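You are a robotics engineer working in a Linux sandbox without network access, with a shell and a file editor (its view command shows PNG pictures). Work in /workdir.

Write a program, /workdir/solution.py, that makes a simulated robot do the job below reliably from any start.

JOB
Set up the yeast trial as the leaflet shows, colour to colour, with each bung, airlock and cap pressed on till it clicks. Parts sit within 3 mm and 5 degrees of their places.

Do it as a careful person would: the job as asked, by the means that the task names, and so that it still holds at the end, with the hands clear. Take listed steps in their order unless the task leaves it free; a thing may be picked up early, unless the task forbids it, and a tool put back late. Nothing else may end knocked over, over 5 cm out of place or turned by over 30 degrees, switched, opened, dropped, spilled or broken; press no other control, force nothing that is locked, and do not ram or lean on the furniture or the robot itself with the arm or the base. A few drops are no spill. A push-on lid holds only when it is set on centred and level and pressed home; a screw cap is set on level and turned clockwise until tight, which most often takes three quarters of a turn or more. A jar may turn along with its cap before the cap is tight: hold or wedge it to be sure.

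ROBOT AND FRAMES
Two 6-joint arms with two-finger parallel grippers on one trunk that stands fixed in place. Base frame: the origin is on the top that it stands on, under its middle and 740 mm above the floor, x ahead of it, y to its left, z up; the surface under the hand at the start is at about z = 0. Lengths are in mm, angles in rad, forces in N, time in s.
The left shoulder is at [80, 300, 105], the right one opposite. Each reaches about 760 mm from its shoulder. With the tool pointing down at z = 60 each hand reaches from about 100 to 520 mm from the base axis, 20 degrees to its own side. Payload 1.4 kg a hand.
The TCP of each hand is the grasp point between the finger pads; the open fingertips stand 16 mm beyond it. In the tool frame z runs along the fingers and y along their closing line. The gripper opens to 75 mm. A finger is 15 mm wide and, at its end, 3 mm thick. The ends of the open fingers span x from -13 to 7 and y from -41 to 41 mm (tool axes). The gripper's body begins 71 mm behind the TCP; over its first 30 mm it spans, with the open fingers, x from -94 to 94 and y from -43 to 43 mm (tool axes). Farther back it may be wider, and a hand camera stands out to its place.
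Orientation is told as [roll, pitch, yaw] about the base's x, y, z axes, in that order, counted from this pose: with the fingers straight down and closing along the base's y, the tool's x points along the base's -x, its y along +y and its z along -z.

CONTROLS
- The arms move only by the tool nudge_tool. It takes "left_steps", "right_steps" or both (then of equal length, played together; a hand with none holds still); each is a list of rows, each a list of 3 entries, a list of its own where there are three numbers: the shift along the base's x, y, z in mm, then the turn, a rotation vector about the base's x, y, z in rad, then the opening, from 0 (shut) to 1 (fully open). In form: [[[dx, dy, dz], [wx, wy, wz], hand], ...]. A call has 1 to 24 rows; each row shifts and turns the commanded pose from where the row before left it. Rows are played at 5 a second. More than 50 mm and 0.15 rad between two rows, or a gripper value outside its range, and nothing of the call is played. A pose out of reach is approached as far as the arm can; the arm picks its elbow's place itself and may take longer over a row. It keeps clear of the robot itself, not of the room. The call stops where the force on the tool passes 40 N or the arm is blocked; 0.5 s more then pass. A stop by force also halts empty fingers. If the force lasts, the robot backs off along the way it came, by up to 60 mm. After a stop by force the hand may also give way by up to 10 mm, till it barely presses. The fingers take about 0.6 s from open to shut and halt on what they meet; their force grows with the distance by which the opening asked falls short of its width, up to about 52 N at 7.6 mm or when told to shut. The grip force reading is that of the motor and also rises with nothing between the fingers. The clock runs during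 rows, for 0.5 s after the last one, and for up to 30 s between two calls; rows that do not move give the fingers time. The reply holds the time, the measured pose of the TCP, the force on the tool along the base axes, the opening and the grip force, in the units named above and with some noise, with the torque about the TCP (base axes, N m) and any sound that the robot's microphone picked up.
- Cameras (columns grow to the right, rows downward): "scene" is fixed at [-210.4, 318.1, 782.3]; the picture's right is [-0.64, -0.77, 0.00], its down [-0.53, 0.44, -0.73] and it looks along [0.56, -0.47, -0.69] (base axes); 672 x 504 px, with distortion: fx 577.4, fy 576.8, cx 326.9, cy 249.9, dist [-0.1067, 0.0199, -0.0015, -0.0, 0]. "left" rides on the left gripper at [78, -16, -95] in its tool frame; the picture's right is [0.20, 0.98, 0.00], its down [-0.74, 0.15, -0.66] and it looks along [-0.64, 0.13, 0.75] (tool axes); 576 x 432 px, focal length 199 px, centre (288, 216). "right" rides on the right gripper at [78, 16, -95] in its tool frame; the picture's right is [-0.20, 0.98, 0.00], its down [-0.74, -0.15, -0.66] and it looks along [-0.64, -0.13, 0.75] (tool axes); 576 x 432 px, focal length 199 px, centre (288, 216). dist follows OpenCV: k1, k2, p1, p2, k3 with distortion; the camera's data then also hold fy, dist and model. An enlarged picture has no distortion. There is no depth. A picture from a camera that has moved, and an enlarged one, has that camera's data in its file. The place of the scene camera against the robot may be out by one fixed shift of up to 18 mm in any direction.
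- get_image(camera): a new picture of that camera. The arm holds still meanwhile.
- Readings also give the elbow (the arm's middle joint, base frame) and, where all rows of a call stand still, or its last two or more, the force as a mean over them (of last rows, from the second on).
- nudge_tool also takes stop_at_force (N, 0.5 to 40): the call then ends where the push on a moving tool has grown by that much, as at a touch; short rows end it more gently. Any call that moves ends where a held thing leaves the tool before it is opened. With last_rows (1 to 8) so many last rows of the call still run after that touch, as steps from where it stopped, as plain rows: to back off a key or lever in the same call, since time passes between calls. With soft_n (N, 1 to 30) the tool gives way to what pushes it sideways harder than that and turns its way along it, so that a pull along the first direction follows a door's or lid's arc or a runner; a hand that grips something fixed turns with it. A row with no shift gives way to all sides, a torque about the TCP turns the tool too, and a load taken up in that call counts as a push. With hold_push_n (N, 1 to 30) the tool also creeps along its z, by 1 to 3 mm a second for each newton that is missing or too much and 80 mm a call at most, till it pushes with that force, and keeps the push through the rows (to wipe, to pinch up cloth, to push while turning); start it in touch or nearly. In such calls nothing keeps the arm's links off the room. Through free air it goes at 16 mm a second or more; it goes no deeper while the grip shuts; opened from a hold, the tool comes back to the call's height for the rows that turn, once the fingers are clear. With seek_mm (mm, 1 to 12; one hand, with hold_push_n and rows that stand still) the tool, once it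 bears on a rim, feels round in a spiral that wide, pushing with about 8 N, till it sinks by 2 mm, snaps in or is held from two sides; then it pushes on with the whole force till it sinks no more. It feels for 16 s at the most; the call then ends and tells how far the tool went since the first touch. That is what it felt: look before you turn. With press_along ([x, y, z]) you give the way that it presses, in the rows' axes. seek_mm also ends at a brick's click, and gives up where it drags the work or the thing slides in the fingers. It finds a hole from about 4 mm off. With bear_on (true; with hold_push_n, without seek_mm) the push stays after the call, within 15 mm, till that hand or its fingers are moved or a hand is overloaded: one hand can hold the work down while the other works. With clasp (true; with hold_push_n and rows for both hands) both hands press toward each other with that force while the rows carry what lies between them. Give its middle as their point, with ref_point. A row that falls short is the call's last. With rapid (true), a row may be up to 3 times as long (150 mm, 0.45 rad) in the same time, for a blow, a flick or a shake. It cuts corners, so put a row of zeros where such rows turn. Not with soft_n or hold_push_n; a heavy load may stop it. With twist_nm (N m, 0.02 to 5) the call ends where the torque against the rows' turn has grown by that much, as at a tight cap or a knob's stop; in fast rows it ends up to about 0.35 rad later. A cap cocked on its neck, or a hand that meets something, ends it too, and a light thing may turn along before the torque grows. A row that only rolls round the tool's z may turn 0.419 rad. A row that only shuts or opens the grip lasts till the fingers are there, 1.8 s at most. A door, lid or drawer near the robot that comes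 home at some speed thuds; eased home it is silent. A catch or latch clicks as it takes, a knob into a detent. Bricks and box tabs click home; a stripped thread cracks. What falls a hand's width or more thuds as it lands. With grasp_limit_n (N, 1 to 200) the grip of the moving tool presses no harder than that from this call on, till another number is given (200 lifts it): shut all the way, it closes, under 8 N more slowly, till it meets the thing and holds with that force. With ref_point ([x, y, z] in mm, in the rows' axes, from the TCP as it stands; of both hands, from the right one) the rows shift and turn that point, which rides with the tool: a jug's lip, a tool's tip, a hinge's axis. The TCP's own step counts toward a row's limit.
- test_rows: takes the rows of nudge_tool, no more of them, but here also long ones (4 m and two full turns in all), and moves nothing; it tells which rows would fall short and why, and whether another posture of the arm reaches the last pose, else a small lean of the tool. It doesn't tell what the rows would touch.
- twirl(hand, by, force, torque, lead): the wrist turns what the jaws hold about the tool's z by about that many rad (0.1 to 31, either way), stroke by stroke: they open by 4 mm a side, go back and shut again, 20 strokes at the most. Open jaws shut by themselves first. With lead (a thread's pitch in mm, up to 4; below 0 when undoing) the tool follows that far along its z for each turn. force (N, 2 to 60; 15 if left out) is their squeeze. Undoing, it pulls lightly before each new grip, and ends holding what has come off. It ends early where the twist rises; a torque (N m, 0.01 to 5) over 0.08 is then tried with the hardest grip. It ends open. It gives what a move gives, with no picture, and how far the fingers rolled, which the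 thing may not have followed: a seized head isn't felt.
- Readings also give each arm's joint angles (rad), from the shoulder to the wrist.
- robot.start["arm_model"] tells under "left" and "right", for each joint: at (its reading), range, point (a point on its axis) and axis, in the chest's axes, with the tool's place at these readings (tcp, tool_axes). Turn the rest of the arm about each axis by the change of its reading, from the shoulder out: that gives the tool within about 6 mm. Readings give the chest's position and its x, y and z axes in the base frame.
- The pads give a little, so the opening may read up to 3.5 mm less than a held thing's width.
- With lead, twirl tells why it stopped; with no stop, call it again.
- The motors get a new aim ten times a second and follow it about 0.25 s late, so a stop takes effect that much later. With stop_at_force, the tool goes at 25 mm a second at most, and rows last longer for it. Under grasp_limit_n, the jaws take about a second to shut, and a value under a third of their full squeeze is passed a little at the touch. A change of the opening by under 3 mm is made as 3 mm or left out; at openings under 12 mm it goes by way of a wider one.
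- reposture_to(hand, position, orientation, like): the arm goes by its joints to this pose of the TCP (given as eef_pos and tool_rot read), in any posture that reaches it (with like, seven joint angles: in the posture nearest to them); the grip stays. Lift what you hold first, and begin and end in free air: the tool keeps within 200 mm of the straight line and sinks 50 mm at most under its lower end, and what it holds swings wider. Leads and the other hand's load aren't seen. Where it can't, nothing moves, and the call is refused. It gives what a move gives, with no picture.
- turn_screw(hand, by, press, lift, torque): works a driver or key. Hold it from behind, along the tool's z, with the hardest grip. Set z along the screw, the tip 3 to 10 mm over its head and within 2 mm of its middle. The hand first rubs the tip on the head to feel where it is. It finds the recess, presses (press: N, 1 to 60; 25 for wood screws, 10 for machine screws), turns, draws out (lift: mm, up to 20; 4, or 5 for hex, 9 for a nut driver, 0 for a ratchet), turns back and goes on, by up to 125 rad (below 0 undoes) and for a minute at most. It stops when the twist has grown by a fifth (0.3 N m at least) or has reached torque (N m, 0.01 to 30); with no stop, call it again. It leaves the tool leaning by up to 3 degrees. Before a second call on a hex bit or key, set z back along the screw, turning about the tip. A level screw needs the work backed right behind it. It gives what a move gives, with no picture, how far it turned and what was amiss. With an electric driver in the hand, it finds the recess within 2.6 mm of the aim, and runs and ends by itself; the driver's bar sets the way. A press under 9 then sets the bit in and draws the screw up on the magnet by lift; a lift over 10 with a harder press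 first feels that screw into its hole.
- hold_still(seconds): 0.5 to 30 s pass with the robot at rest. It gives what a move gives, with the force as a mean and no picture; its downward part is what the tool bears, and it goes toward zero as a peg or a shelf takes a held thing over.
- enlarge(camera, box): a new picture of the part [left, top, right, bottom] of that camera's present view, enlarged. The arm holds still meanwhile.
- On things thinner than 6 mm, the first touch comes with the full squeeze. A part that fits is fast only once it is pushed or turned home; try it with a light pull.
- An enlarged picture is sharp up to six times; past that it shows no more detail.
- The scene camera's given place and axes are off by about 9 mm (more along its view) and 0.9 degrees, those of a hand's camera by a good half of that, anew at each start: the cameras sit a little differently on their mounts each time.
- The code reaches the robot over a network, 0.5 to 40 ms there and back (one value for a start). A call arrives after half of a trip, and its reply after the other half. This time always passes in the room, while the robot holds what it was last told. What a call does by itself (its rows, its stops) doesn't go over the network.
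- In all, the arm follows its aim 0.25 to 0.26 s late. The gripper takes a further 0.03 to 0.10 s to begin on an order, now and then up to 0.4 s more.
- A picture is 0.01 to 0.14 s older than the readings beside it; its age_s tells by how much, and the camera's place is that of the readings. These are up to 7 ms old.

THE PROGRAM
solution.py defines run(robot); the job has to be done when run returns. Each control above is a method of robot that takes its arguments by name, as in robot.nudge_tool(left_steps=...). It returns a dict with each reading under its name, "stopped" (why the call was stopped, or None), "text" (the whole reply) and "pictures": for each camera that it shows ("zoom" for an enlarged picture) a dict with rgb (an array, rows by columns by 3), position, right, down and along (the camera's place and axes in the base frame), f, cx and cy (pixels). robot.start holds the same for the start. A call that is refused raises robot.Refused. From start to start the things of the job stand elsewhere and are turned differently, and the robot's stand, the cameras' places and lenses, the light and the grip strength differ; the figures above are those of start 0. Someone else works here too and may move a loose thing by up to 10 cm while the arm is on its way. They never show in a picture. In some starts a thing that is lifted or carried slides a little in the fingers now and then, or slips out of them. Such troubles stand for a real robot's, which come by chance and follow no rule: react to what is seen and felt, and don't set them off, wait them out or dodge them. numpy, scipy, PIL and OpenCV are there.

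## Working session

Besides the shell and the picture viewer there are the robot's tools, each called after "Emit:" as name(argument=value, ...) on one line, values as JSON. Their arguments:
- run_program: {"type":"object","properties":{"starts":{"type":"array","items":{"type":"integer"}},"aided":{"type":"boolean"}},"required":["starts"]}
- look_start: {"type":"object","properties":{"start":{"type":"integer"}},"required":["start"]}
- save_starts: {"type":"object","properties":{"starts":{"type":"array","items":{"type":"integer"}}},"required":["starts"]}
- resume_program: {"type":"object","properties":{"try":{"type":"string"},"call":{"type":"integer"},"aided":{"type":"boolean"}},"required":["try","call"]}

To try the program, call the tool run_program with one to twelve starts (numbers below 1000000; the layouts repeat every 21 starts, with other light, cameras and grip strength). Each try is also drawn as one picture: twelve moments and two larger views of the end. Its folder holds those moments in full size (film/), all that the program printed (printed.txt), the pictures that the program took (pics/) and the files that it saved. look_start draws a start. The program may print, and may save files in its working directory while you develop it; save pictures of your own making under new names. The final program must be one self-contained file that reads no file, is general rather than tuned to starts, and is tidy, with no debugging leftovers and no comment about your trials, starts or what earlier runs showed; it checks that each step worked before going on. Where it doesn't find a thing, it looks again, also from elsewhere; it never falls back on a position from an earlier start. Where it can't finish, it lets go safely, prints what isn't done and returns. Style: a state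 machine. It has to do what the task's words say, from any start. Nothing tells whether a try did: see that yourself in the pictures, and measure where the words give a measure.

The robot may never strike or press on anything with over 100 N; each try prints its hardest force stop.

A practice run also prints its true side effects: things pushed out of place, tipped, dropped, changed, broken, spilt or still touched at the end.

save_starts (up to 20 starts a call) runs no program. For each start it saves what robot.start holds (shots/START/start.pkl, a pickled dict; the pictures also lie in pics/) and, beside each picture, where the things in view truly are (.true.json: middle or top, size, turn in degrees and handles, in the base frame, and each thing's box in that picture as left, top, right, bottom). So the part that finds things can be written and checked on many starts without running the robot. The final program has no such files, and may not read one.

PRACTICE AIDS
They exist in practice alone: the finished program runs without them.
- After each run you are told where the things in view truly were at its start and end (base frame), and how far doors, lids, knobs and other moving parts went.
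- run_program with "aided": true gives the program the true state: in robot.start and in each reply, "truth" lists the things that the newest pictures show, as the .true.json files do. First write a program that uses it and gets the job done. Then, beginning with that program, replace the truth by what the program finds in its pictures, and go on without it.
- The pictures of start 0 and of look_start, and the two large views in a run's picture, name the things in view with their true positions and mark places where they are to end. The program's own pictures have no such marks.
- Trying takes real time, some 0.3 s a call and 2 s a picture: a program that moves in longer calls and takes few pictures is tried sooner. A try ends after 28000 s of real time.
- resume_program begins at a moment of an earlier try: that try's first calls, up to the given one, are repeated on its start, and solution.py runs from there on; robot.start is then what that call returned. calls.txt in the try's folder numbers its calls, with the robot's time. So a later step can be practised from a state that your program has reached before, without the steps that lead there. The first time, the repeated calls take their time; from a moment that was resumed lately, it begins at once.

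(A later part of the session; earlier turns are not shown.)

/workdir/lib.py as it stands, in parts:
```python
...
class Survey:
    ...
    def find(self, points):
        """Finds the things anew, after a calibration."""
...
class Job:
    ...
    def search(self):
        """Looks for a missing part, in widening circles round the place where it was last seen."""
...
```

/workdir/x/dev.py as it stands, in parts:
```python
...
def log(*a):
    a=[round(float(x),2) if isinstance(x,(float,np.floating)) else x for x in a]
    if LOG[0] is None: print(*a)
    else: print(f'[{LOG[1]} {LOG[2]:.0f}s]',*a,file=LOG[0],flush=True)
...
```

Emit:
run_program(starts=[1052,1184,1008,1030], aided=true)

```text
start 1052: the program ran to its end; ended at 1000 s after 837 calls; force stops 0; side effects: none; picture: runs/042_start1052/film.png
truly, at the start (base frame, mm): red trial bottle middle [456.0, -10.0, 64.0], turned -45.0 degrees; yellow trial bottle middle [250.0, -185.0, 64.0], turned 119.0 degrees; blue trial bottle middle [214.0, -46.0, 64.0], turned 63.0 degrees; red bung middle [326.0, 342.0, 14.0], turned -154.0 degrees; red airlock middle [196.0, -400.0, 17.0], turned -99.0 degrees; red dust cap middle [574.0, -419.0, 8.0], turned 177.0 degrees; yellow bung middle [151.0, 36.0, 14.0], turned 180.0 degrees; yellow airlock middle [517.0, -249.0, 17.0], turned -86.0 degrees; yellow dust cap middle [341.0, -312.0, 8.0], turned 80.0 degrees; blue bung middle [456.0, 152.0, 14.0], turned -135.0 degrees; blue airlock middle [489.0, -135.0, 17.0], turned 29.0 degrees; blue dust cap middle [317.0, -436.0, 8.0], turned 72.0 degrees; airlock stand middle [450.0, -390.0, 14.0], turned -90.0 degrees; leaflet middle [676.0, -121.0, 133.0], turned -90.0 degrees
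truly, at the end (base frame, mm): red trial bottle middle [371.0, -4.0, 72.0], turned -106.0 degrees; yellow trial bottle middle [369.0, -99.0, 72.0], turned 92.0 degrees; blue trial bottle middle [370.0, -196.0, 72.0], turned 1.0 degrees; red dust cap middle [371.0, -4.0, 211.0], turned -127.0 degrees; yellow bung middle [369.0, -99.0, 136.0], turned 92.0 degrees; yellow airlock middle [369.0, -99.0, 170.0], turned 171.0 degrees; yellow dust cap middle [368.0, -99.0, 211.0], turned 42.0 degrees; blue bung middle [370.0, -196.0, 136.0], turned -180.0 degrees; blue airlock middle [370.0, -196.0, 170.0], turned 179.0 degrees; blue dust cap middle [370.0, -196.0, 211.0], turned -1.0 degrees
CARRY: the right arm was stopped on its way
The yeast trial is set up.
home 12 snaps 9 troubles 1 calls 837 t 999.6

start 1184: the program ran to its end; ended at 1284 s after 967 calls; force stops 0; side effects: none; picture: runs/042_start1184/film.png
truly, at the start (base frame, mm): red trial bottle middle [164.0, 26.0, 64.0], turned -115.0 degrees; yellow trial bottle middle [-3.0, 165.0, 64.0], turned -108.0 degrees; blue trial bottle middle [357.0, -39.0, 64.0], turned 169.0 degrees; red bung middle [80.0, -75.0, 14.0], turned -41.0 degrees; red airlock middle [498.0, 200.0, 17.0], turned 139.0 degrees; red dust cap middle [755.0, 243.0, 8.0], turned -24.0 degrees; yellow bung middle [250.0, -140.0, 14.0], turned 160.0 degrees; yellow airlock middle [716.0, -58.0, 17.0], turned 124.0 degrees; yellow dust cap middle [473.0, -41.0, 8.0], turned -65.0 degrees; blue bung middle [333.0, 226.0, 14.0], turned 130.0 degrees; blue airlock middle [415.0, -131.0, 17.0], turned -22.0 degrees; blue dust cap middle [572.0, -34.0, 8.0], turned -148.0 degrees; leaflet middle [403.0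, 374.0, 133.0], turned 1.0 degrees; airlock stand middle [690.0, 150.0, 14.0], turned 0.0 degrees
truly, at the end (base frame, mm): red trial bottle middle [305.0, 69.0, 72.0], turned -171.0 degrees; yellow trial bottle middle [400.0, 69.0, 72.0], turned 142.0 degrees; blue trial bottle middle [496.0, 69.0, 72.0], turned 124.0 degrees; red bung middle [305.0, 69.0, 136.0], turned -171.0 degrees; red airlock middle [305.0, 69.0, 170.0], turned 169.0 degrees; red dust cap middle [305.0, 69.0, 211.0], turned 4.0 degrees; yellow bung middle [400.0, 69.0, 136.0], turned 142.0 degrees; yellow airlock middle [400.0, 69.0, 170.0], turned -75.0 degrees; yellow dust cap middle [400.0, 69.0, 211.0], turned -89.0 degrees; blue bung middle [496.0, 69.0, 136.0], turned 34.0 degrees; blue airlock middle [496.0, 69.0, 170.0], turned 100.0 degrees; blue dust cap middle [496.0, 70.0, 211.0], turned -96.0 degrees; leaflet middle [403.0, 374.0, 133.0], turned 1.0 degrees
APPROACH: the yellow airlock is not where it was
The yeast trial is set up.
home 12 snaps 9 troubles 1 calls 967 t 1283.8

start 1008: the program ran to its end; ended at 975 s after 830 calls; force stops 0; side effects: none; picture: runs/042_start1008/film.png
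truly, at the start (base frame, mm): red trial bottle middle [459.0, -103.0, 64.0], turned -155.0 degrees; yellow trial bottle middle [185.0, -106.0, 64.0], turned 137.0 degrees; blue trial bottle middle [488.0, 103.0, 64.0], turned 128.0 degrees; red bung middle [247.0, 100.0, 14.0], turned 168.0 degrees; red airlock middle [212.0, -272.0, 17.0], turned -2.0 degrees; red dust cap middle [480.0, -287.0, 8.0], turned -167.0 degrees; yellow bung middle [656.0, 113.0, 14.0], turned -74.0 degrees; yellow airlock middle [251.0, -398.0, 17.0], turned -98.0 degrees; yellow dust cap middle [516.0, -564.0, 8.0], turned 90.0 degrees; blue bung middle [485.0, 15.0, 14.0], turned -36.0 degrees; blue airlock middle [125.0, -527.0, 17.0], turned -154.0 degrees; airlock stand middle [450.0, -490.0, 14.0], turned -90.0 degrees; leaflet middle [657.0, -184.0, 133.0], turned -84.0 degrees
truly, at the end (base frame, mm): red trial bottle middle [370.0, -104.0, 72.0], turned 148.0 degrees; yellow trial bottle middle [370.0, -199.0, 72.0], turned 59.0 degrees; blue trial bottle middle [370.0, -295.0, 72.0], turned 77.0 degrees; red bung middle [370.0, -104.0, 136.0], turned 148.0 degrees; red airlock middle [370.0, -104.0, 170.0], turned 155.0 degrees; red dust cap middle [370.0, -104.0, 211.0], turned 173.0 degrees; yellow bung middle [370.0, -199.0, 136.0], turned -121.0 degrees; yellow airlock middle [370.0, -200.0, 170.0], turned 145.0 degrees; yellow dust cap middle [370.0, -200.0, 211.0], turned 138.0 degrees; blue bung middle [370.0, -295.0, 136.0], turned -103.0 degrees; blue airlock middle [370.0, -295.0, 170.0], turned -136.0 degrees; blue dust cap middle [370.0, -295.0, 211.0], turned -2.0 degrees; airlock stand middle [450.0, -490.0, 14.0], turned -90.0 degrees
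GRIP: the right arm would fall short
The yeast trial is set up.
home 12 snaps 9 troubles 1 calls 830 t 974.9

start 1030: the program ran to its end; ended at 1049 s after 901 calls; force stops 0; side effects: none; picture: runs/042_start1030/film.png
truly, at the start (base frame, mm): red trial bottle middle [516.0, 386.0, 64.0], turned -146.0 degrees; yellow trial bottle middle [497.0, 33.0, 64.0], turned -107.0 degrees; blue trial bottle middle [170.0, 42.0, 64.0], turned 61.0 degrees; red bung middle [423.0, 197.0, 14.0], turned -18.0 degrees; red airlock middle [379.0, -209.0, 17.0], turned -94.0 degrees; red dust cap middle [217.0, -69.0, 8.0], turned 32.0 degrees; yellow bung middle [320.0, 320.0, 14.0], turned 117.0 degrees; yellow airlock middle [226.0, -321.0, 17.0], turned 173.0 degrees; yellow dust cap middle [492.0, -137.0, 8.0], turned -133.0 degrees; blue bung middle [241.0, 343.0, 14.0], turned 56.0 degrees; blue airlock middle [372.0, -285.0, 17.0], turned -60.0 degrees; blue dust cap middle [578.0, -441.0, 8.0], turned -72.0 degrees; airlock stand middle [450.0, -290.0, 14.0], turned -90.0 degrees; leaflet middle [650.0, -23.0, 133.0], turned -90.0 degrees
truly, at the end (base frame, mm): red trial bottle middle [372.0, 96.0, 72.0], turned 138.0 degrees; yellow trial bottle middle [369.0, 1.0, 72.0], turned -91.0 degrees; blue trial bottle middle [368.0, -95.0, 72.0], turned 20.0 degrees; red bung middle [372.0, 96.0, 136.0], turned -42.0 degrees; red airlock middle [372.0, 96.0, 170.0], turned 44.0 degrees; red dust cap middle [372.0, 96.0, 211.0], turned 56.0 degrees; yellow bung middle [369.0, 1.0, 136.0], turned 179.0 degrees; yellow airlock middle [369.0, 1.0, 170.0], turned -177.0 degrees; yellow dust cap middle [369.0, 1.0, 211.0], turned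 -121.0 degrees; blue bung middle [368.0, -95.0, 136.0], turned 20.0 degrees; blue airlock middle [368.0, -94.0, 170.0], turned 129.0 degrees; blue dust cap middle [368.0, -94.0, 211.0], turned -24.0 degrees
CARRY: the left arm was stopped on its way
The yeast trial is set up.
home 12 snaps 9 troubles 1 calls 901 t 1049.2
```

```bash
cd /workdir; ./zm 041_start1052 395-442 480; sed -n '352,405p' runs/041_start1052/calls.txt | awk '{printf "%s@%s:%s ", $1,$2,substr($4,1,4)}'
```

```text
352@477.4:nudg 353@477.4:enla 354@478.0:test 355@480.5:nudg 356@480.6:enla 357@481.2:enla 358@481.5:test 359@483.0:nudg 360@483.1:enla 361@484.5:nudg 362@484.6:test 363@485.7:nudg 364@485.7:test 365@489.1:nudg 366@489.1:test 367@490.4:nudg 368@491.1:nudg 369@491.9:nudg 370@492.7:nudg 371@493.4:nudg 372@494.6:nudg 373@495.5:nudg 374@495.5:test 375@497.1:nudg 376@497.1:enla 377@497.3:enla 378@499.0:test 379@500.4:nudg 380@500.4:test 381@501.1:nudg 382@501.1:enla 383@501.5:test 384@502.7:nudg 385@502.7:enla 386@502.9:test 387@504.4:nudg 388@504.5:test 389@507.0:nudg 390@507.0:test 391@509.6:nudg 392@511.3:nudg 393@511.3:test 394@512.0:nudg 395@512.1:enla 396@512.3:test 397@514.2:nudg 398@514.2:enla 399@514.5:test 400@515.6:nudg 401@515.6:test 402@518.1:nudg 403@518.2:enla 404@518.6:test 405@521.1:nudg 
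```

View /workdir/tmp/mo.png

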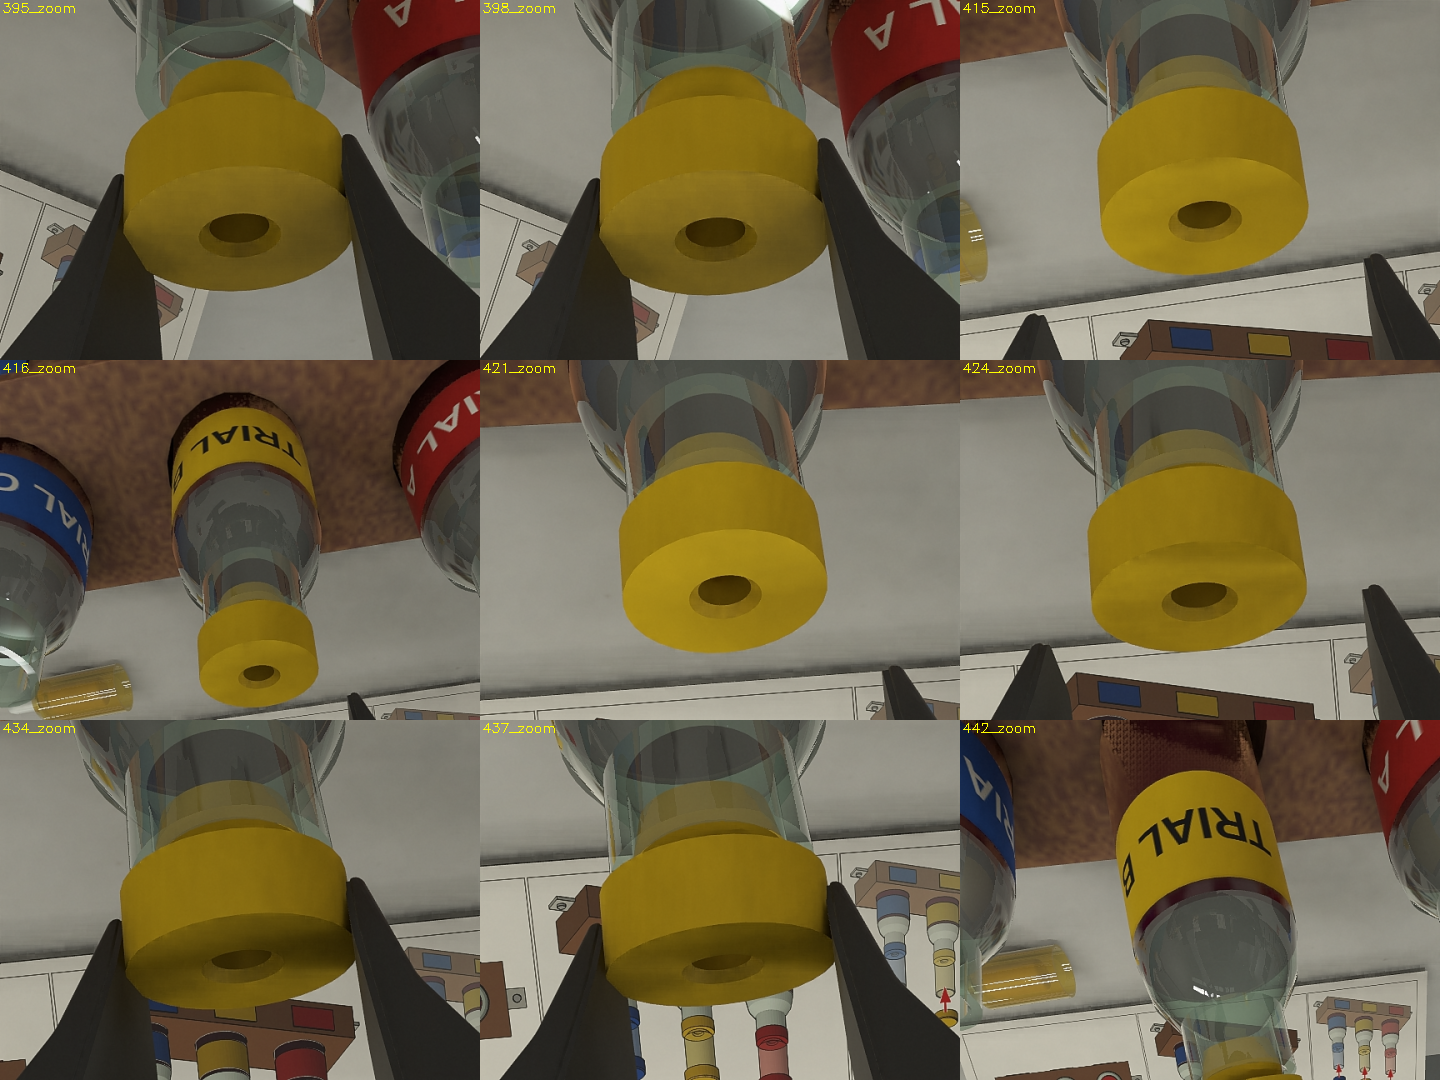

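```bash
cd /workdir; cat > tmp/q3.py <<'E'
import re,glob,collections
C=collections.Counter()
for f in sorted(glob.glob('runs/03*_*/log.txt')+glob.glob('runs/04*_*/log.txt')):
    L=open(f).read().split('\n');cur=None
    for l in L:
        m=re.search(r'move (\w+ \w+) (\w+) (\w+) .*tilt (\S+)',l)
        if m: cur=dict(part=m[1],role=m[3],n=l.split()[0],tilt=m[4],push=0,tw=[],st=[])
        if not cur: continue
        if ' push ' in l: cur['push']+=1;cur['last']=l[l.find('push'):l.find(' w ')]+' '+' '.join(re.findall(r'T\d+:\[[^\]]*\] tilt \d+',l))
        if ' twist ' in l: cur['tw'].append(l.split('twist')[1].split()[0]+':'+'/'.join(re.findall(r'yaw (\S+)',l)))
        if m:=re.search(r'\] (LOOSEN|LINE_UP|INSERT) ',l): cur['st'].append(m[1][:3])
        m=re.search(r'check \[.*\] (\S+) (\w+) (\w+)',l)
        if m and 'bottle' not in cur['part']:
            k=cur['part'].split()[1];C[k,cur['role'],m[2],cur['push']]+=1
            if m[2]=='False' or cur['role']=='refit': print(f[5:17],cur['n'],cur['part'],cur['role'],cur['tilt'],'gap',m[1],m[2],m[3],cur['st'],cur['tw'],cur.get('last'))
for k in sorted(C): print(k,C[k])
E
python3 tmp/q3.py | cut -c1-280
```

```text
031_start134 [792 yellow bung seat 20.0 gap 6.32 False False ['LIN', 'INS'] ['13:125.0/109.0', '4:141.0/122.0'] push 30.0 off [-1.3 -0.2  3.2] [ 0.  -0.4  1.1] F [-4.7  2.6 34.3] T0:[403.0, 70.0, 143.0] tilt 2 T0:[401.0, 69.0, 72.0] tilt 0
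031_start134 [823 yellow bung refit 20.0 gap 4.32 False False ['INS'] ['14:73.0/73.0', '4:89.0/89.0'] push 30.0 off [-1.6  0.8  2.3] [-0.  0.  1.] F [-3.   1.8 31.4] T0:[398.0, 70.0, 141.0] tilt 4 T0:[399.0, 69.0, 72.0] tilt 0
031_start134 [844 yellow bung refit 20.0 gap 0.11 True True ['INS'] ['12:31.0/31.0', '4:48.0/48.0'] push 30.0 off [-0.7  0.3 -1. ] [0.2 0.5 1.1] F [-0.8 -0.5 29.4] T0:[399.0, 70.0, 136.0] tilt 2 T0:[399.0, 70.0, 72.0] tilt 0
031_start137 [735 red cap seat 30.0 gap inf False False ['LIN', 'INS'] [] push 20.0 off [-2.5 -3.8 -1.7] [-1.3  1.   0. ] F [-4.7 -4.1 26.7] T0:[323.0, -35.0, 199.0] tilt 82 T0:[338.0, -20.0, 171.0] tilt 2
031_start137 [812 red cap seat 30.0 gap 2.41 False False ['LIN', 'INS'] [] push 20.0 off [ 5.4 -2.3  4. ] [-1.1 -1.2  0.2] F [-1.8  1.2 20.9] T0:[345.0, -33.0, 222.0] tilt 176 T0:[341.0, -29.0, 171.0] tilt 3
031_start145 [701 yellow bung seat 40.0 gap 3.73 False False ['LIN', 'INS'] ['13:171.0/-72.0', '4:-172.0/-69.0'] push 30.0 off [-2.6  2.9 -6. ] [0.4 1.9 0.9] F [-2.  -0.1 22.8] T0:[402.0, -89.0, 140.0] tilt 5 T0:[402.0, -91.0, 72.0] tilt 0
031_start145 [738 yellow bung refit 30.0 gap -1.47 True True ['INS'] ['14:138.0/-132.0', '4:155.0/-115.0'] push 15.0 off [2.4 0.9 3.5] [ 0.4 -0.7  0.9] F [-1.6 -1.2 20.8] T0:[404.0, -90.0, 136.0] tilt 1 T0:[404.0, -91.0, 72.0] tilt 0
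032_start147 [230 blue bung seat 20.0 gap 1.22 False False ['LIN', 'INS'] ['14:-108.0/57.0', '4:-92.0/71.0'] push 30.0 off [ 7.8 -0.8  2. ] [-0.6 -1.9  1.5] F [-2.2 -1.1 26.7] T0:[371.0, -293.0, 138.0] tilt 6 T0:[372.0, -293.0, 72.0] tilt 0
032_start147 [270 blue bung refit 10.0 gap 0.68 True True ['INS'] ['14:-170.0/10.0', '4:-154.0/26.0'] push 15.0 off [2.2 0.8 1.9] [ 0.1 -0.7  0.7] F [ 1.4 -0.7 19.3] T0:[369.0, -294.0, 137.0] tilt 2 T0:[369.0, -294.0, 72.0] tilt 0
032_start147 [396 red airlock seat -80.0 gap 1.4 False False ['LIN', 'INS'] [] push 28.0 off [-1.2  1.6 11.4] [-2.3 -3.  -1.1] F [ 3.1  2.4 29. ] T0:[365.0, -108.0, 173.0] tilt 2 T0:[367.0, -108.0, 137.0] tilt 3
032_start147 [429 red airlock refit 20.0 gap 1.46 True True ['INS'] [] push 14.0 off [1.8 0.9 3.1] [ 0.2 -0.7 -0. ] F [ 0.2  0.3 18.4] T0:[370.0, -105.0, 170.0] tilt 1 T0:[370.0, -105.0, 136.0] tilt 0
032_start151 [210 red bung seat 20.0 gap 1.63 False False ['LIN', 'INS'] ['14:120.0/15.0', '4:137.0/30.0'] push 30.0 off [ 3.2 -1.2 -0.1] [-0.8 -0.7  1.6] F [ 0.6  0.6 26.3] T0:[371.0, -104.0, 138.0] tilt 8 T0:[371.0, -104.0, 72.0] tilt 0
032_start151 [241 red bung refit 20.0 gap -0.76 True True ['INS'] ['14:52.0/-38.0', '4:70.0/-20.0'] push 22.5 off [1.3 1.1 2.1] [ 0.1 -0.   0.6] F [-0.5 -0.3 21.1] T0:[369.0, -104.0, 136.0] tilt 1 T0:[369.0, -103.0, 72.0] tilt 0
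032_start151 [261 blue bung seat 10.0 gap 1.89 False False ['LIN', 'INS'] ['14:-89.0/75.0', '4:-73.0/91.0'] push 30.0 off [ 3.7 -1.7  0.3] [-0.3 -0.7  1.1] F [-0.6 -0.1 28.4] T0:[370.0, -295.0, 140.0] tilt 7 T0:[371.0, -294.0, 72.0] tilt 0
032_start151 [294 blue bung refit 20.0 gap 1.24 False False ['INS'] ['14:-143.0/37.0', '4:-126.0/54.0'] push 30.0 off [1.1 1.5 1.8] [ 0.5 -0.5  0.9] F [-3.  -0.7 31.1] T0:[369.0, -295.0, 138.0] tilt 6 T0:[369.0, -294.0, 72.0] tilt 0
032_start151 [315 blue bung refit 10.0 gap -0.6 True True ['INS'] ['14:166.0/-14.0', '4:-178.0/2.0'] push 15.0 off [ 1.8 -0.2  1. ] [ 0.1 -0.1  0.9] F [ 0.6 -0.4 16.6] T0:[370.0, -294.0, 136.0] tilt 1 T0:[370.0, -294.0, 72.0] tilt 0
032_start151 [484 blue cap seat 30.0 gap 0.18 False False ['LIN', 'INS'] [] push 20.0 off [ 2.3  0.6 -1.7] [-0.1 -0.5  0.2] F [ 2.8  1.  15.8] T0:[390.0, -293.0, 201.0] tilt 80 T0:[370.0, -294.0, 170.0] tilt 0
032_start161 [421 blue cap seat 30.0 gap 0.52 False False ['LIN', 'INS'] [] push 20.0 off [-2.3  0.2 -0.9] [-0.1  0.8  0. ] F [-1.6  0.2 19.5] T0:[375.0, -296.0, 215.0] tilt 19 T0:[372.0, -296.0, 171.0] tilt 2
032_start161 [455 blue cap refit 30.0 gap -0.22 True True ['INS'] [] push 15.0 off [ 0.  -0.6  1.2] [ 0.  -0.2 -0.2] F [-1.8 -0.6 15.7] T0:[370.0, -295.0, 211.0] tilt 0 T0:[369.0, -295.0, 170.0] tilt 0
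039_start152 [343 red bung seat 20.0 gap 4.44 False False ['LIN', 'INS'] ['14:-30.0/133.0', '4:-13.0/147.0'] push 30.0 off [1.8 1.2 5.3] [ 0.5 -0.6  0.9] F [-0.3  2.1 35.3] T0:[371.0, -106.0, 142.0] tilt 5 T0:[371.0, -104.0, 72.0] tilt 0
039_start152 [399 red bung refit 20.0 gap -1.05 True True ['INS'] ['14:-90.0/90.0', '4:-73.0/106.0'] push 30.0 off [-0.6  1.  -1.2] [-0.2  0.2  1.6] F [ 2.5 -0.1 28.3] T0:[369.0, -103.0, 136.0] tilt 1 T0:[369.0, -103.0, 72.0] tilt 0
039_start152 [433 yellow bung seat 50.0 gap 0.35 False False ['LIN', 'INS'] ['13:-9.0/-135.0', '4:9.0/-137.0'] push 30.0 off [ 4.4 -6.9  4.2] [-2.  -1.5  0.5] F [ 1.7 -3.8 25.4] T0:[370.0, -199.0, 136.0] tilt 0 T0:[371.0, -200.0, 72.0] tilt 0
039_start152 [485 yellow bung refit 10.0 gap -0.44 True True ['INS'] ['14:-69.0/-159.0', '4:-51.0/-141.0'] push 15.0 off [ 1.   1.2 -0.9] [-0.2 -0.1  1. ] F [ 1.8  0.2 16.5] T0:[371.0, -198.0, 137.0] tilt 2 T0:[371.0, -198.0, 72.0] tilt 0
039_start157 [345 blue bung seat 30.0 gap 5.78 False False ['LIN', 'INS'] ['14:-85.0/170.0', '4:-68.0/-175.0'] push 30.0 off [ 4.2 -2.1  4.1] [-1.2 -0.5  1.8] F [-1.  -1.  30.7] T0:[370.0, -296.0, 141.0] tilt 10 T0:[369.0, -296.0, 72.0] tilt 0
039_start157 [405 blue bung refit 20.0 gap -0.23 True True ['INS'] ['14:-153.0/117.0', '4:-136.0/134.0'] push 15.0 off [1.6 0.1 1.1] [ 0.  -0.5  0.8] F [ 0.5  0.  18.4] T0:[368.0, -296.0, 136.0] tilt 1 T0:[368.0, -296.0, 72.0] tilt 0
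039_start157 [678 red cap seat 30.0 gap 4.53 False False ['LIN', 'INS'] [] push 20.0 off [ 2.6  1.8 -3.6] [-0.2 -0.1  0.1] F [ 1.4  1.  11.9] T0:[381.0, -96.0, 210.0] tilt 56 T0:[369.0, -105.0, 170.0] tilt 0
039_start157 [831 blue cap seat 30.0 gap 0.72 False False ['LIN', 'INS'] [] push 20.0 off [ 3.3  0.4 -4.1] [0.  0.  0.1] F [ 4.2 -0.4 10. ] T0:[388.0, -295.0, 199.0] tilt 83 T0:[366.0, -295.0, 170.0] tilt 1
039_start161 [473 blue bung seat 30.0 gap 4.63 False False ['LIN', 'INS'] ['14:0.0/-105.0', '4:17.0/-91.0'] push 30.0 off [ 0.9 -1.1  5.9] [-0.5 -0.8  1.1] F [-3.3  1.1 40.2] T0:[372.0, -295.0, 142.0] tilt 2 T0:[370.0, -296.0, 72.0] tilt 1
039_start161 [529 blue bung refit 10.0 gap 6.13 False False ['INS'] ['14:-51.0/-141.0', '4:-34.0/-125.0'] push 30.0 off [ 2.9  0.7 12.2] [-0.1 -2.2  0.9] F [-1.3  0.6 17. ] T0:[368.0, -295.0, 142.0] tilt 7 T0:[369.0, -296.0, 72.0] tilt 0
039_start161 [564 blue bung refit 10.0 gap 3.93 False False ['INS'] ['12:-92.0/178.0', '4:-76.0/-167.0'] push 30.0 off [1.4 0.1 3.5] [-0.1 -0.8  1. ] F [-1.5 -1.3 39.5] T0:[369.0, -295.0, 140.0] tilt 5 T0:[370.0, -296.0, 72.0] tilt 0
039_start161 [601 blue bung refit 10.0 gap 0.98 True True ['LOO', 'INS'] ['10:-124.0/146.0', '4:-107.0/163.0'] push 30.0 off [ 1.8 -1.3  2. ] [-0.5 -0.3  0.8] F [-2.9 -1.3 30.4] T0:[372.0, -296.0, 139.0] tilt 4 T0:[372.0, -297.0, 72.0] tilt 0
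039_start161 [921 blue cap seat 30.0 gap 1.17 False False ['LIN', 'INS'] [] push 20.0 off [2.  0.9 3.5] [ 0.1 -1.1  0.2] F [-1.9 -1.2 22.2] T0:[381.0, -294.0, 215.0] tilt 27 T0:[374.0, -296.0, 171.0] tilt 2
039_start161 [981 blue cap refit 30.0 gap -0.75 True True ['INS'] [] push 15.0 off [ 0.3  0.5 -0.8] [ 0.7 -0.2  0.1] F [-0.4  1.5 11.5] T0:[374.0, -297.0, 211.0] tilt 4 T0:[373.0, -297.0, 170.0] tilt 1
039_start162 [389 yellow bung seat 10.0 gap 2.85 False False ['LIN', 'INS'] ['14:75.0/-85.0', '4:90.0/-74.0'] push 30.0 off [ 0.4 -0.2  1.8] [ 0.3 -0.7  2.5] F [-0.1 -3.9 35.9] T0:[367.0, -198.0, 140.0] tilt 2 T0:[368.0, -198.0, 72.0] tilt 0
039_start162 [441 yellow bung refit 10.0 gap -0.5 True True ['INS'] ['14:26.0/-154.0', '4:43.0/-137.0'] push 30.0 off [-0.  -0.1 -1.2] [-0.2  0.5  1. ] F [ 0.   0.  29.7] T0:[371.0, -198.0, 137.0] tilt 2 T0:[372.0, -198.0, 72.0] tilt 0
039_start165 [383 red bung seat 20.0 gap -1.64 False False ['LIN', 'INS'] ['14:-23.0/-113.0', '4:-6.0/-97.0'] push 30.0 off [ 0.3  1.4 -0.6] [ 0.5 -0.4  0.8] F [ 0.9 -0.8 33.5] T0:[371.0, -106.0, 136.0] tilt 0 T0:[371.0, -106.0, 72.0] tilt 0
039_start165 [439 red bung refit 20.0 gap -1.32 False False ['INS'] ['14:-73.0/-163.0', '4:-56.0/-146.0'] push 30.0 off [0.4 1.6 0.8] [ 0.2 -0.3  1.2] F [-2.2 -0.4 26. ] T0:[369.0, -105.0, 136.0] tilt 0 T0:[369.0, -105.0, 72.0] tilt 0
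039_start165 [474 red bung refit 20.0 gap -1.3 False False ['INS'] ['14:-124.0/146.0', '4:-106.0/164.0'] push 30.0 off [0.2 1.9 0.8] [0.2 0.1 1.5] F [ 0.5  0.  25.6] T0:[368.0, -103.0, 136.0] tilt 0 T0:[368.0, -103.0, 72.0] tilt 0
039_start165 [515 red bung refit 20.0 gap -1.95 False False ['LOO', 'INS'] ['13:-169.0/101.0', '4:-151.0/119.0'] push 30.0 off [2.8 1.5 1.8] [ 0.2 -0.9  1. ] F [ 0.3 -1.3 25.6] T0:[370.0, -104.0, 136.0] tilt 0 T0:[370.0, -104.0, 72.0] tilt 0
039_start165 [559 red bung refit 20.0 gap -1.18 False False ['INS'] ['13:147.0/57.0', '4:165.0/75.0'] push 30.0 off [ 1.4  1.1 -0.7] [-0.  -0.1  1. ] F [-0.5 -0.4 27.2] T0:[368.0, -103.0, 136.0] tilt 0 T0:[368.0, -103.0, 72.0] tilt 0
039_start165 [600 red bung refit 20.0 gap -1.32 False False ['INS'] ['14:97.0/7.0', '4:113.0/23.0'] push 30.0 off [1.5 1.  0.6] [-0.1 -0.5  1.4] F [-1.2 -0.7 24.5] T0:[369.0, -104.0, 136.0] tilt 0 T0:[369.0, -104.0, 72.0] tilt 0
039_start165 [639 red bung refit 20.0 gap -1.26 False False ['LOO', 'INS'] ['13:50.0/-40.0', '4:68.0/-22.0'] push 30.0 off [3.  1.2 0.2] [ 0.3 -0.2  1.3] F [ 0.1  0.3 25.4] T0:[369.0, -104.0, 136.0] tilt 1 T0:[369.0, -104.0, 72.0] tilt 0
039_start165 [679 red bung refit 20.0 gap -1.51 False False ['INS'] ['14:0.0/-90.0', '4:18.0/-72.0'] push 30.0 off [2.  0.1 0.4] [ 0.2 -0.4  1.1] F [ 0.   1.  29.4] T0:[369.0, -103.0, 136.0] tilt 0 T0:[369.0, -103.0, 72.0] tilt 0
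039_start165 [718 red bung refit 20.0 gap -1.49 False False ['INS'] ['14:-51.0/-141.0', '4:-32.0/-122.0'] push 30.0 off [1.6 1.2 0.6] [ 0.1 -0.   0.9] F [-0.4 -0.2 25.9] T0:[369.0, -104.0, 136.0] tilt 0 T0:[369.0, -104.0, 72.0] tilt 0
039_start165 [813 blue bung seat 20.0 gap 2.57 False False ['LIN', 'INS'] ['14:11.0/175.0', '4:28.0/-169.0'] push 30.0 off [ 4.  -0.9  2.5] [-0.7 -1.   2.1] F [ 0.5 -0.9 33.4] T0:[371.0, -296.0, 140.0] tilt 10 T0:[371.0, -297.0, 72.0] tilt 0
039_start165 [873 blue bung refit 20.0 gap 4.13 False False ['INS'] ['14:-54.0/126.0', '4:-36.0/144.0'] push 30.0 off [1.9 2.1 4.4] [ 0.6 -0.5  1.2] F [-3.3 -0.8 36.9] T0:[368.0, -294.0, 141.0] tilt 5 T0:[369.0, -294.0, 72.0] tilt 0
039_start165 [910 blue bung refit 10.0 gap -1.41 False False ['INS'] ['14:-103.0/77.0', '4:-86.0/94.0'] push 30.0 off [ 2.3 -0.5  0.8] [-0.2 -0.4  1.4] F [ 0.6 -1.5 29.4] T0:[370.0, -293.0, 137.0] tilt 4 T0:[371.0, -294.0, 72.0] tilt 0
039_start165 [947 blue bung refit 20.0 gap -0.63 False False ['LOO', 'INS'] ['14:-154.0/26.0', '4:-137.0/43.0'] push 30.0 off [2.2 0.4 0.7] [ 0.3 -0.4  1.1] F [-0.8  0.  23.8] T0:[371.0, -293.0, 136.0] tilt 1 T0:[371.0, -293.0, 72.0] tilt 0
039_start165 [989 blue bung refit 20.0 gap -1.23 False False ['INS'] ['14:156.0/-24.0', '4:173.0/-7.0'] push 30.0 off [ 1.3 -0.9  1.2] [ 0.2 -0.5  0.6] F [-1.1 -0.1 24.8] T0:[370.0, -294.0, 136.0] tilt 0 T0:[370.0, -294.0, 72.0] tilt 0
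039_start165 [1030 blue bung refit 20.0 gap -1.1 False False ['INS'] ['14:106.0/-74.0', '4:122.0/-58.0'] push 30.0 off [ 1.8 -0.2 -0.1] [ 0.2 -0.2  1.2] F [-3.1  0.5 28.1] T0:[370.0, -294.0, 136.0] tilt 0 T0:[370.0, -294.0, 72.0] tilt 0
039_start165 [1069 blue bung refit 20.0 gap -1.03 False False ['LOO', 'INS'] ['14:56.0/-124.0', '4:73.0/-107.0'] push 30.0 off [2.8 1.1 0.9] [-0.  -0.5  0.9] F [-1.1  0.1 25.6] T0:[370.0, -293.0, 136.0] tilt 0 T0:[370.0, -293.0, 72.0] tilt 0
039_start165 [1115 blue bung refit 20.0 gap -1.14 False False ['INS'] ['14:4.0/-176.0', '4:22.0/-158.0'] push 30.0 off [ 2.2  1.  -0.4] [-0.3 -0.7  1.1] F [ 0.8 -0.8 30.5] T0:[371.0, -294.0, 136.0] tilt 1 T0:[371.0, -294.0, 72.0] tilt 0
039_start168 [847 blue cap seat 30.0 gap 2.42 False False ['LIN', 'INS'] [] push 20.0 off [-5.2  0.9 -7.3] [-0.1  1.9  0.2] F [ 1.8  0.4 10.3] T0:[375.0, -295.0, 206.0] tilt 70 T0:[359.0, -295.0, 171.0] tilt 4
039_start168 [935 blue cap seat 40.0 gap 1.64 False False ['LIN', 'INS'] [] push 20.0 off [ 0.6  0.4 -2.3] [-0.5  0.9  0. ] F [ 2.4 -0.1 15. ] T0:[382.0, -296.0, 213.0] tilt 43 T0:[371.0, -294.0, 170.0] tilt 0
039_start171 [290 yellow bung seat 20.0 gap 2.92 False False ['LIN', 'INS'] ['14:-41.0/-147.0', '4:-25.0/-133.0'] push 30.0 off [3.3 0.7 2.6] [ 0.  -1.1  0.9] F [ 0.4 -0.4 34.1] T0:[371.0, -198.0, 140.0] tilt 12 T0:[372.0, -198.0, 72.0] tilt 0
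039_start171 [343 yellow bung refit 30.0 gap 3.04 False False ['INS'] ['9:-67.0/-175.0', '4:-49.0/-157.0'] push 30.0 off [0.6 0.4 2.3] [ 0.1 -0.   1.9] F [-2.1  0.9 33.2] T0:[368.0, -199.0, 139.0] tilt 10 T0:[369.0, -199.0, 72.0] tilt 0
039_start171 [378 yellow bung refit 20.0 gap 2.02 False False ['INS'] ['14:-117.0/153.0', '4:-99.0/170.0'] push 30.0 off [2.8 3.6 2.8] [ 0.8 -0.8  1.7] F [-4.8 -2.4 33.1] T0:[368.0, -200.0, 139.0] tilt 8 T0:[369.0, -199.0, 72.0] tilt 0
039_start171 [417 yellow bung refit 20.0 gap -0.39 True True ['LOO', 'INS'] ['14:-168.0/102.0', '4:-151.0/119.0'] push 22.5 off [2.9 0.8 2.2] [-0.  -0.8  1. ] F [-1.5 -0.5 21.7] T0:[370.0, -199.0, 136.0] tilt 1 T0:[370.0, -199.0, 72.0] tilt 0
039_start179 [512 blue bung seat 30.0 gap -0.12 False False ['LIN', 'INS'] ['14:-5.0/-71.0', '4:11.0/-71.0'] push 30.0 off [ 0.5 -1.   0. ] [-0.8 -0.1  1.5] F [-4.7 -1.1 32.4] T0:[470.0, -158.0, 136.0] tilt 1 T0:[470.0, -158.0, 72.0] tilt 0
039_start179 [573 blue bung refit 20.0 gap -0.83 False False ['INS'] ['14:-56.0/-146.0', '4:-40.0/-130.0'] push 30.0 off [1.5 0.4 1.5] [-0.1 -0.4  1.3] F [-5.  -1.3 31.6] T0:[470.0, -159.0, 136.0] tilt 0 T0:[470.0, -159.0, 72.0] tilt 0
039_start179 [614 blue bung refit 20.0 gap -1.06 False False ['INS'] ['14:-108.0/162.0', '4:-91.0/179.0'] push 30.0 off [0.6 0.6 0.3] [ 0.2 -0.3  1.3] F [ 0.4 -0.5 29.9] T0:[471.0, -157.0, 136.0] tilt 0 T0:[471.0, -157.0, 72.0] tilt 0
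039_start179 [649 blue bung refit 30.0 gap -0.83 False False ['LOO', 'INS'] ['13:-154.0/116.0', '4:-137.0/133.0'] push 30.0 off [ 1.2 -0.7  0.3] [-0.4 -0.1  1.5] F [-3.4 -1.4 28.6] T0:[470.0, -157.0, 136.0] tilt 0 T0:[470.0, -157.0, 72.0] tilt 0
039_start179 [691 blue bung refit 20.0 gap -0.62 False False ['INS'] ['13:160.0/70.0', '4:178.0/87.0'] push 30.0 off [0.4 0.  1.3] [0.2 0.1 1.2] F [-1.5  1.7 26.9] T0:[470.0, -157.0, 136.0] tilt 0 T0:[470.0, -157.0, 72.0] tilt 0
039_start179 [728 blue bung refit 20.0 gap -1.08 False False ['INS'] ['13:115.0/25.0', '4:132.0/42.0'] push 30.0 off [1.4 0.6 1. ] [-0.1  0.1  1. ] F [-2.1 -0.2 29. ] T0:[470.0, -157.0, 136.0] tilt 0 T0:[470.0, -157.0, 72.0] tilt 0
039_start179 [767 blue bung refit 20.0 gap -1.07 False False ['LOO', 'INS'] ['13:72.0/-18.0', '4:88.0/-2.0'] push 30.0 off [ 0.7 -0.2  1.3] [ 0.4 -0.3  1.2] F [ 0.  -2.4 29.5] T0:[473.0, -159.0, 136.0] tilt 0 T0:[473.0, -159.0, 72.0] tilt 0
039_start179 [807 blue bung refit 30.0 gap -0.17 False False ['INS'] ['14:20.0/-70.0', '4:38.0/-52.0'] push 30.0 off [ 0.6 -0.5  0.5] [-0.3 -0.2  1.1] F [-0.6  0.  31.4] T0:[471.0, -160.0, 136.0] tilt 0 T0:[471.0, -160.0, 72.0] tilt 0
039_start179 [848 blue bung refit 20.0 gap -0.8 False False ['INS'] ['14:-29.0/-119.0', '4:-12.0/-102.0'] push 30.0 off [0.3 0.4 1.4] [ 0.3 -0.8  1.2] F [-0.6  0.1 34.6] T0:[472.0, -159.0, 136.0] tilt 0 T0:[472.0, -159.0, 72.0] tilt 0
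039_start181 [469 blue bung seat 50.0 gap 0.26 False False ['LIN', 'INS'] ['14:-155.0/-8.0', '4:-137.0/-8.0'] push 30.0 off [1.7 3.8 4.6] [ 0.5 -0.2  1.4] F [-6.  -0.6 34.2] T0:[470.0, -158.0, 136.0] tilt 0 T0:[470.0, -158.0, 72.0] tilt 0
039_start181 [534 blue bung refit 20.0 gap 0.1 True True ['INS'] ['13:157.0/-23.0', '4:174.0/-6.0'] push 22.5 off [ 0.1 -0.1  0.1] [ 0.1 -0.3  0.9] F [-2.1  0.6 28.9] T0:[472.0, -158.0, 137.0] tilt 3 T0:[472.0, -159.0, 72.0] tilt 0
039_start181 [691 blue airlock seat 90.0 gap 1.1 False False ['LIN', 'INS'] [] push 28.0 off [ 1.9 -2.4  5. ] [ 0.1 -0.3 -0.9] F [ 0.9 -0.6 27.5] T0:[471.0, -158.0, 170.0] tilt 2 T0:[472.0, -159.0, 136.0] tilt 1
039_start181 [751 blue airlock refit 30.0 gap 1.07 False False ['INS'] [] push 28.0 off [0.6 1.5 3.1] [ 0.2 -0.7  0.2] F [ 1.2  0.8 29.3] T0:[471.0, -159.0, 170.0] tilt 1 T0:[472.0, -159.0, 136.0] tilt 1
039_start181 [790 blue airlock refit 30.0 gap 0.52 False False ['INS'] [] push 28.0 off [1.2 0.1 3.6] [ 0.  -0.4  0. ] F [ 0.6  1.  31.7] T0:[471.0, -159.0, 170.0] tilt 1 T0:[472.0, -159.0, 136.0] tilt 1
039_start181 [823 blue airlock refit 30.0 gap 0.76 False False ['LOO', 'INS'] [] push 28.0 off [1.3 0.8 3.7] [-0.1 -0.4  0.1] F [-4.8 -1.4 29.4] T0:[468.0, -159.0, 170.0] tilt 0 T0:[468.0, -159.0, 136.0] tilt 0
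039_start181 [861 blue airlock refit 30.0 gap 1.04 False False ['INS'] [] push 28.0 off [0.7 1.4 3.4] [ 0.1 -0.4  0.2] F [-0.8 -0.9 29.5] T0:[468.0, -159.0, 170.0] tilt 0 T0:[468.0, -159.0, 136.0] tilt 0
039_start181 [894 blue airlock refit 30.0 gap 1.1 False False ['INS'] [] push 28.0 off [1.  1.4 3. ] [ 0.3 -0.1  0.4] F [-1.4  0.3 29.9] T0:[468.0, -159.0, 170.0] tilt 0 T0:[468.0, -159.0, 136.0] tilt 0
039_start181 [927 blue airlock refit 30.0 gap 1.11 False False ['LOO', 'INS'] [] push 28.0 off [ 1.8 -0.2  3.5] [ 0.3 -0.8 -0.1] F [-1.4 -0.2 24.1] T0:[468.0, -159.0, 170.0] tilt 0 T0:[468.0, -159.0, 136.0] tilt 0
039_start181 [969 blue airlock refit 30.0 gap 0.8 False False ['INS'] [] push 28.0 off [1.  0.5 3. ] [ 0.1 -0.5  0.1] F [-1.3  0.5 36.6] T0:[468.0, -160.0, 170.0] tilt 1 T0:[468.0, -159.0, 136.0] tilt 1
039_start187 [767 red bung seat 90.0 gap 6.35 False False ['LIN', 'INS'] ['14:130.0/160.0', '4:149.0/159.0'] push 22.5 off [ 1.6 -0.6 23.6] [-3.6 -3.5  0.7] F [-2.3  2.5  5.3] T0:[337.0, -24.0, 143.0] tilt 3 T0:[336.0, -24.0, 72.0] tilt 1
039_start187 [820 red bung refit 20.0 gap 0.67 True True ['INS'] ['11:95.0/95.0', '4:112.0/112.0'] push 30.0 off [ 0.7 -1.4  0.1] [0.  0.5 1.6] F [-1.5  0.1 30.2] T0:[336.0, -23.0, 136.0] tilt 2 T0:[336.0, -24.0, 72.0] tilt 0
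040_start157 [305 yellow bung seat 20.0 gap 3.97 False False ['LIN', 'INS'] ['14:-65.0/46.0', '4:-49.0/48.0'] push 30.0 off [3.7 0.5 5.1] [-0.1 -1.3  1.1] F [-2.7 -1.2 34.7] T0:[372.0, -201.0, 141.0] tilt 5 T0:[371.0, -200.0, 72.0] tilt 0
040_start157 [353 yellow bung refit 20.0 gap 0.04 True True ['INS'] ['14:-122.0/-32.0', '4:-106.0/-16.0'] push 30.0 off [1.7 0.6 1.5] [ 0.2 -0.6  1.2] F [-0.7 -0.4 34.1] T0:[371.0, -200.0, 136.0] tilt 2 T0:[372.0, -199.0, 72.0] tilt 0
040_start161 [468 yellow bung seat 10.0 gap 4.64 False False ['LIN', 'INS'] ['14:87.0/161.0', '4:103.0/175.0'] push 30.0 off [-0.1 -0.6  2.8] [ 0.6 -0.1  1.1] F [-1.  -1.6 34.7] T0:[369.0, -200.0, 141.0] tilt 7 T0:[369.0, -201.0, 72.0] tilt 0
040_start161 [577 yellow bung refit 20.0 gap -0.13 False False ['INS'] ['14:-14.0/76.0', '4:3.0/93.0'] push 30.0 off [0.3 0.6 0.1] [0.2 0.1 0.9] F [-1.9 -0.5 21.4] T0:[369.0, -201.0, 136.0] tilt 1 T0:[369.0, -201.0, 72.0] tilt 0
040_start161 [612 yellow bung refit 10.0 gap -1.02 False True ['LOO', 'INS'] ['14:-65.0/25.0', '4:-49.0/41.0'] push 30.0 off [1.2 1.4 0.3] [ 0.4 -0.2  1.4] F [-0.6  1.1 30.1] T0:[368.0, -199.0, 136.0] tilt 1 T0:[368.0, -198.0, 72.0] tilt 0
040_start165 [600 blue bung seat 20.0 gap 1.92 False False ['LIN', 'INS'] ['14:24.0/-171.0', '4:41.0/-156.0'] push 30.0 off [ 2.7 -2.   3.1] [-0.6 -0.5  2.1] F [-1.  -0.6 29.9] T0:[371.0, -294.0, 140.0] tilt 8 T0:[371.0, -295.0, 72.0] tilt 0
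040_start165 [654 blue bung refit 20.0 gap -0.35 True True ['INS'] ['14:-44.0/136.0', '4:-26.0/154.0'] push 15.0 off [0.8 1.1 0.9] [ 0.5 -0.3  0.4] F [-1.1  0.7 15.9] T0:[369.0, -295.0, 136.0] tilt 2 T0:[369.0, -294.0, 72.0] tilt 0
040_start168 [536 yellow bung seat 50.0 gap inf False False ['LIN', 'INS'] ['13:-145.0/59.0', '4:-126.0/59.0'] push 30.0 off [-0.3 -4.9 10.1] [-1.7  0.2 -0.2] F [-5.1  6.6 31.3] T0:[367.0, -209.0, 150.0] tilt 3 T0:[371.0, -200.0, 72.0] tilt 1
040_start191 [373 red bung seat 20.0 gap 0.88 False False ['LIN', 'INS'] ['13:144.0/-106.0', '4:161.0/-109.0'] push 30.0 off [-1.   0.4 -2.5] [0.7 0.6 1. ] F [ 0.3  1.3 26.1] T0:[371.0, -3.0, 138.0] tilt 0 T0:[371.0, -4.0, 72.0] tilt 0
040_start191 [421 red bung refit 20.0 gap -0.88 True True ['INS'] ['13:98.0/-172.0', '4:116.0/-154.0'] push 22.5 off [0.4 0.7 0.5] [-0.2 -0.   1.2] F [-1.3  0.4 17.8] T0:[371.0, -4.0, 136.0] tilt 1 T0:[371.0, -4.0, 72.0] tilt 0
040_start195 [409 red bung seat 20.0 gap 0.83 False False ['LIN', 'INS'] ['12:161.0/-168.0', '4:177.0/-168.0'] push 30.0 off [ 1.7 -0.2 -0.5] [-0.3 -0.1  1.1] F [-2.6 -1.6 32.3] T0:[368.0, -103.0, 138.0] tilt 7 T0:[368.0, -103.0, 72.0] tilt 0
040_start195 [462 red bung refit 20.0 gap -0.49 True True ['INS'] ['14:116.0/116.0', '4:135.0/135.0'] push 15.0 off [0.9 0.4 1.1] [ 0.4 -0.4  0.9] F [-2.1 -1.4 15.8] T0:[368.0, -103.0, 136.0] tilt 2 T0:[368.0, -103.0, 72.0] tilt 0
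042_start103 [471 yellow bung seat 90.0 gap 7.51 False False ['LIN', 'INS'] ['10:-155.0/-81.0', '4:-138.0/-67.0'] push 22.5 off [ 4.   2.9 22.5] [-3.8 -3.1  2.1] F [-1.1  1.1  4.1] T0:[375.0, 0.0, 144.0] tilt 3 T0:[371.0, 0.0, 73.0] tilt 2
042_start103 [541 yellow bung refit 20.0 gap -0.66 True True ['INS', 'LIN', 'INS'] ['12:161.0/-88.0', '4:178.0/-92.0'] push 30.0 off [0.7 0.3 1.5] [ 0.1 -0.2  1.2] F [-2.2  3.  30.4] T0:[370.0, 0.0, 137.0] tilt 4 T0:[369.0, 1.0, 72.0] tilt 0
('airlock', 'refit', 'False', 4) 7
('airlock', 'refit', 'True', 2) 1
('airlock', 'seat', 'False', 4) 2
('airlock', 'seat', 'True', 2) 70
('airlock', 'seat', 'True', 3) 52
('bung', 'refit', 'False', 4) 31
('bung', 'refit', 'True', 2) 7
('bung', 'refit', 'True', 3) 4
('bung', 'refit', 'True', 4) 7
('bung', 'seat', 'False', 3) 2
('bung', 'seat', 'False', 4) 21
('bung', 'seat', 'True', 2) 18
('bung', 'seat', 'True', 3) 77
('bung', 'seat', 'True', 4) 13
('cap', 'refit', 'True', 3) 2
('cap', 'seat', 'False', 4) 9
('cap', 'seat', 'True', 2) 46
('cap', 'seat', 'True', 3) 64
('cap', 'seat', 'True', 4) 3
```

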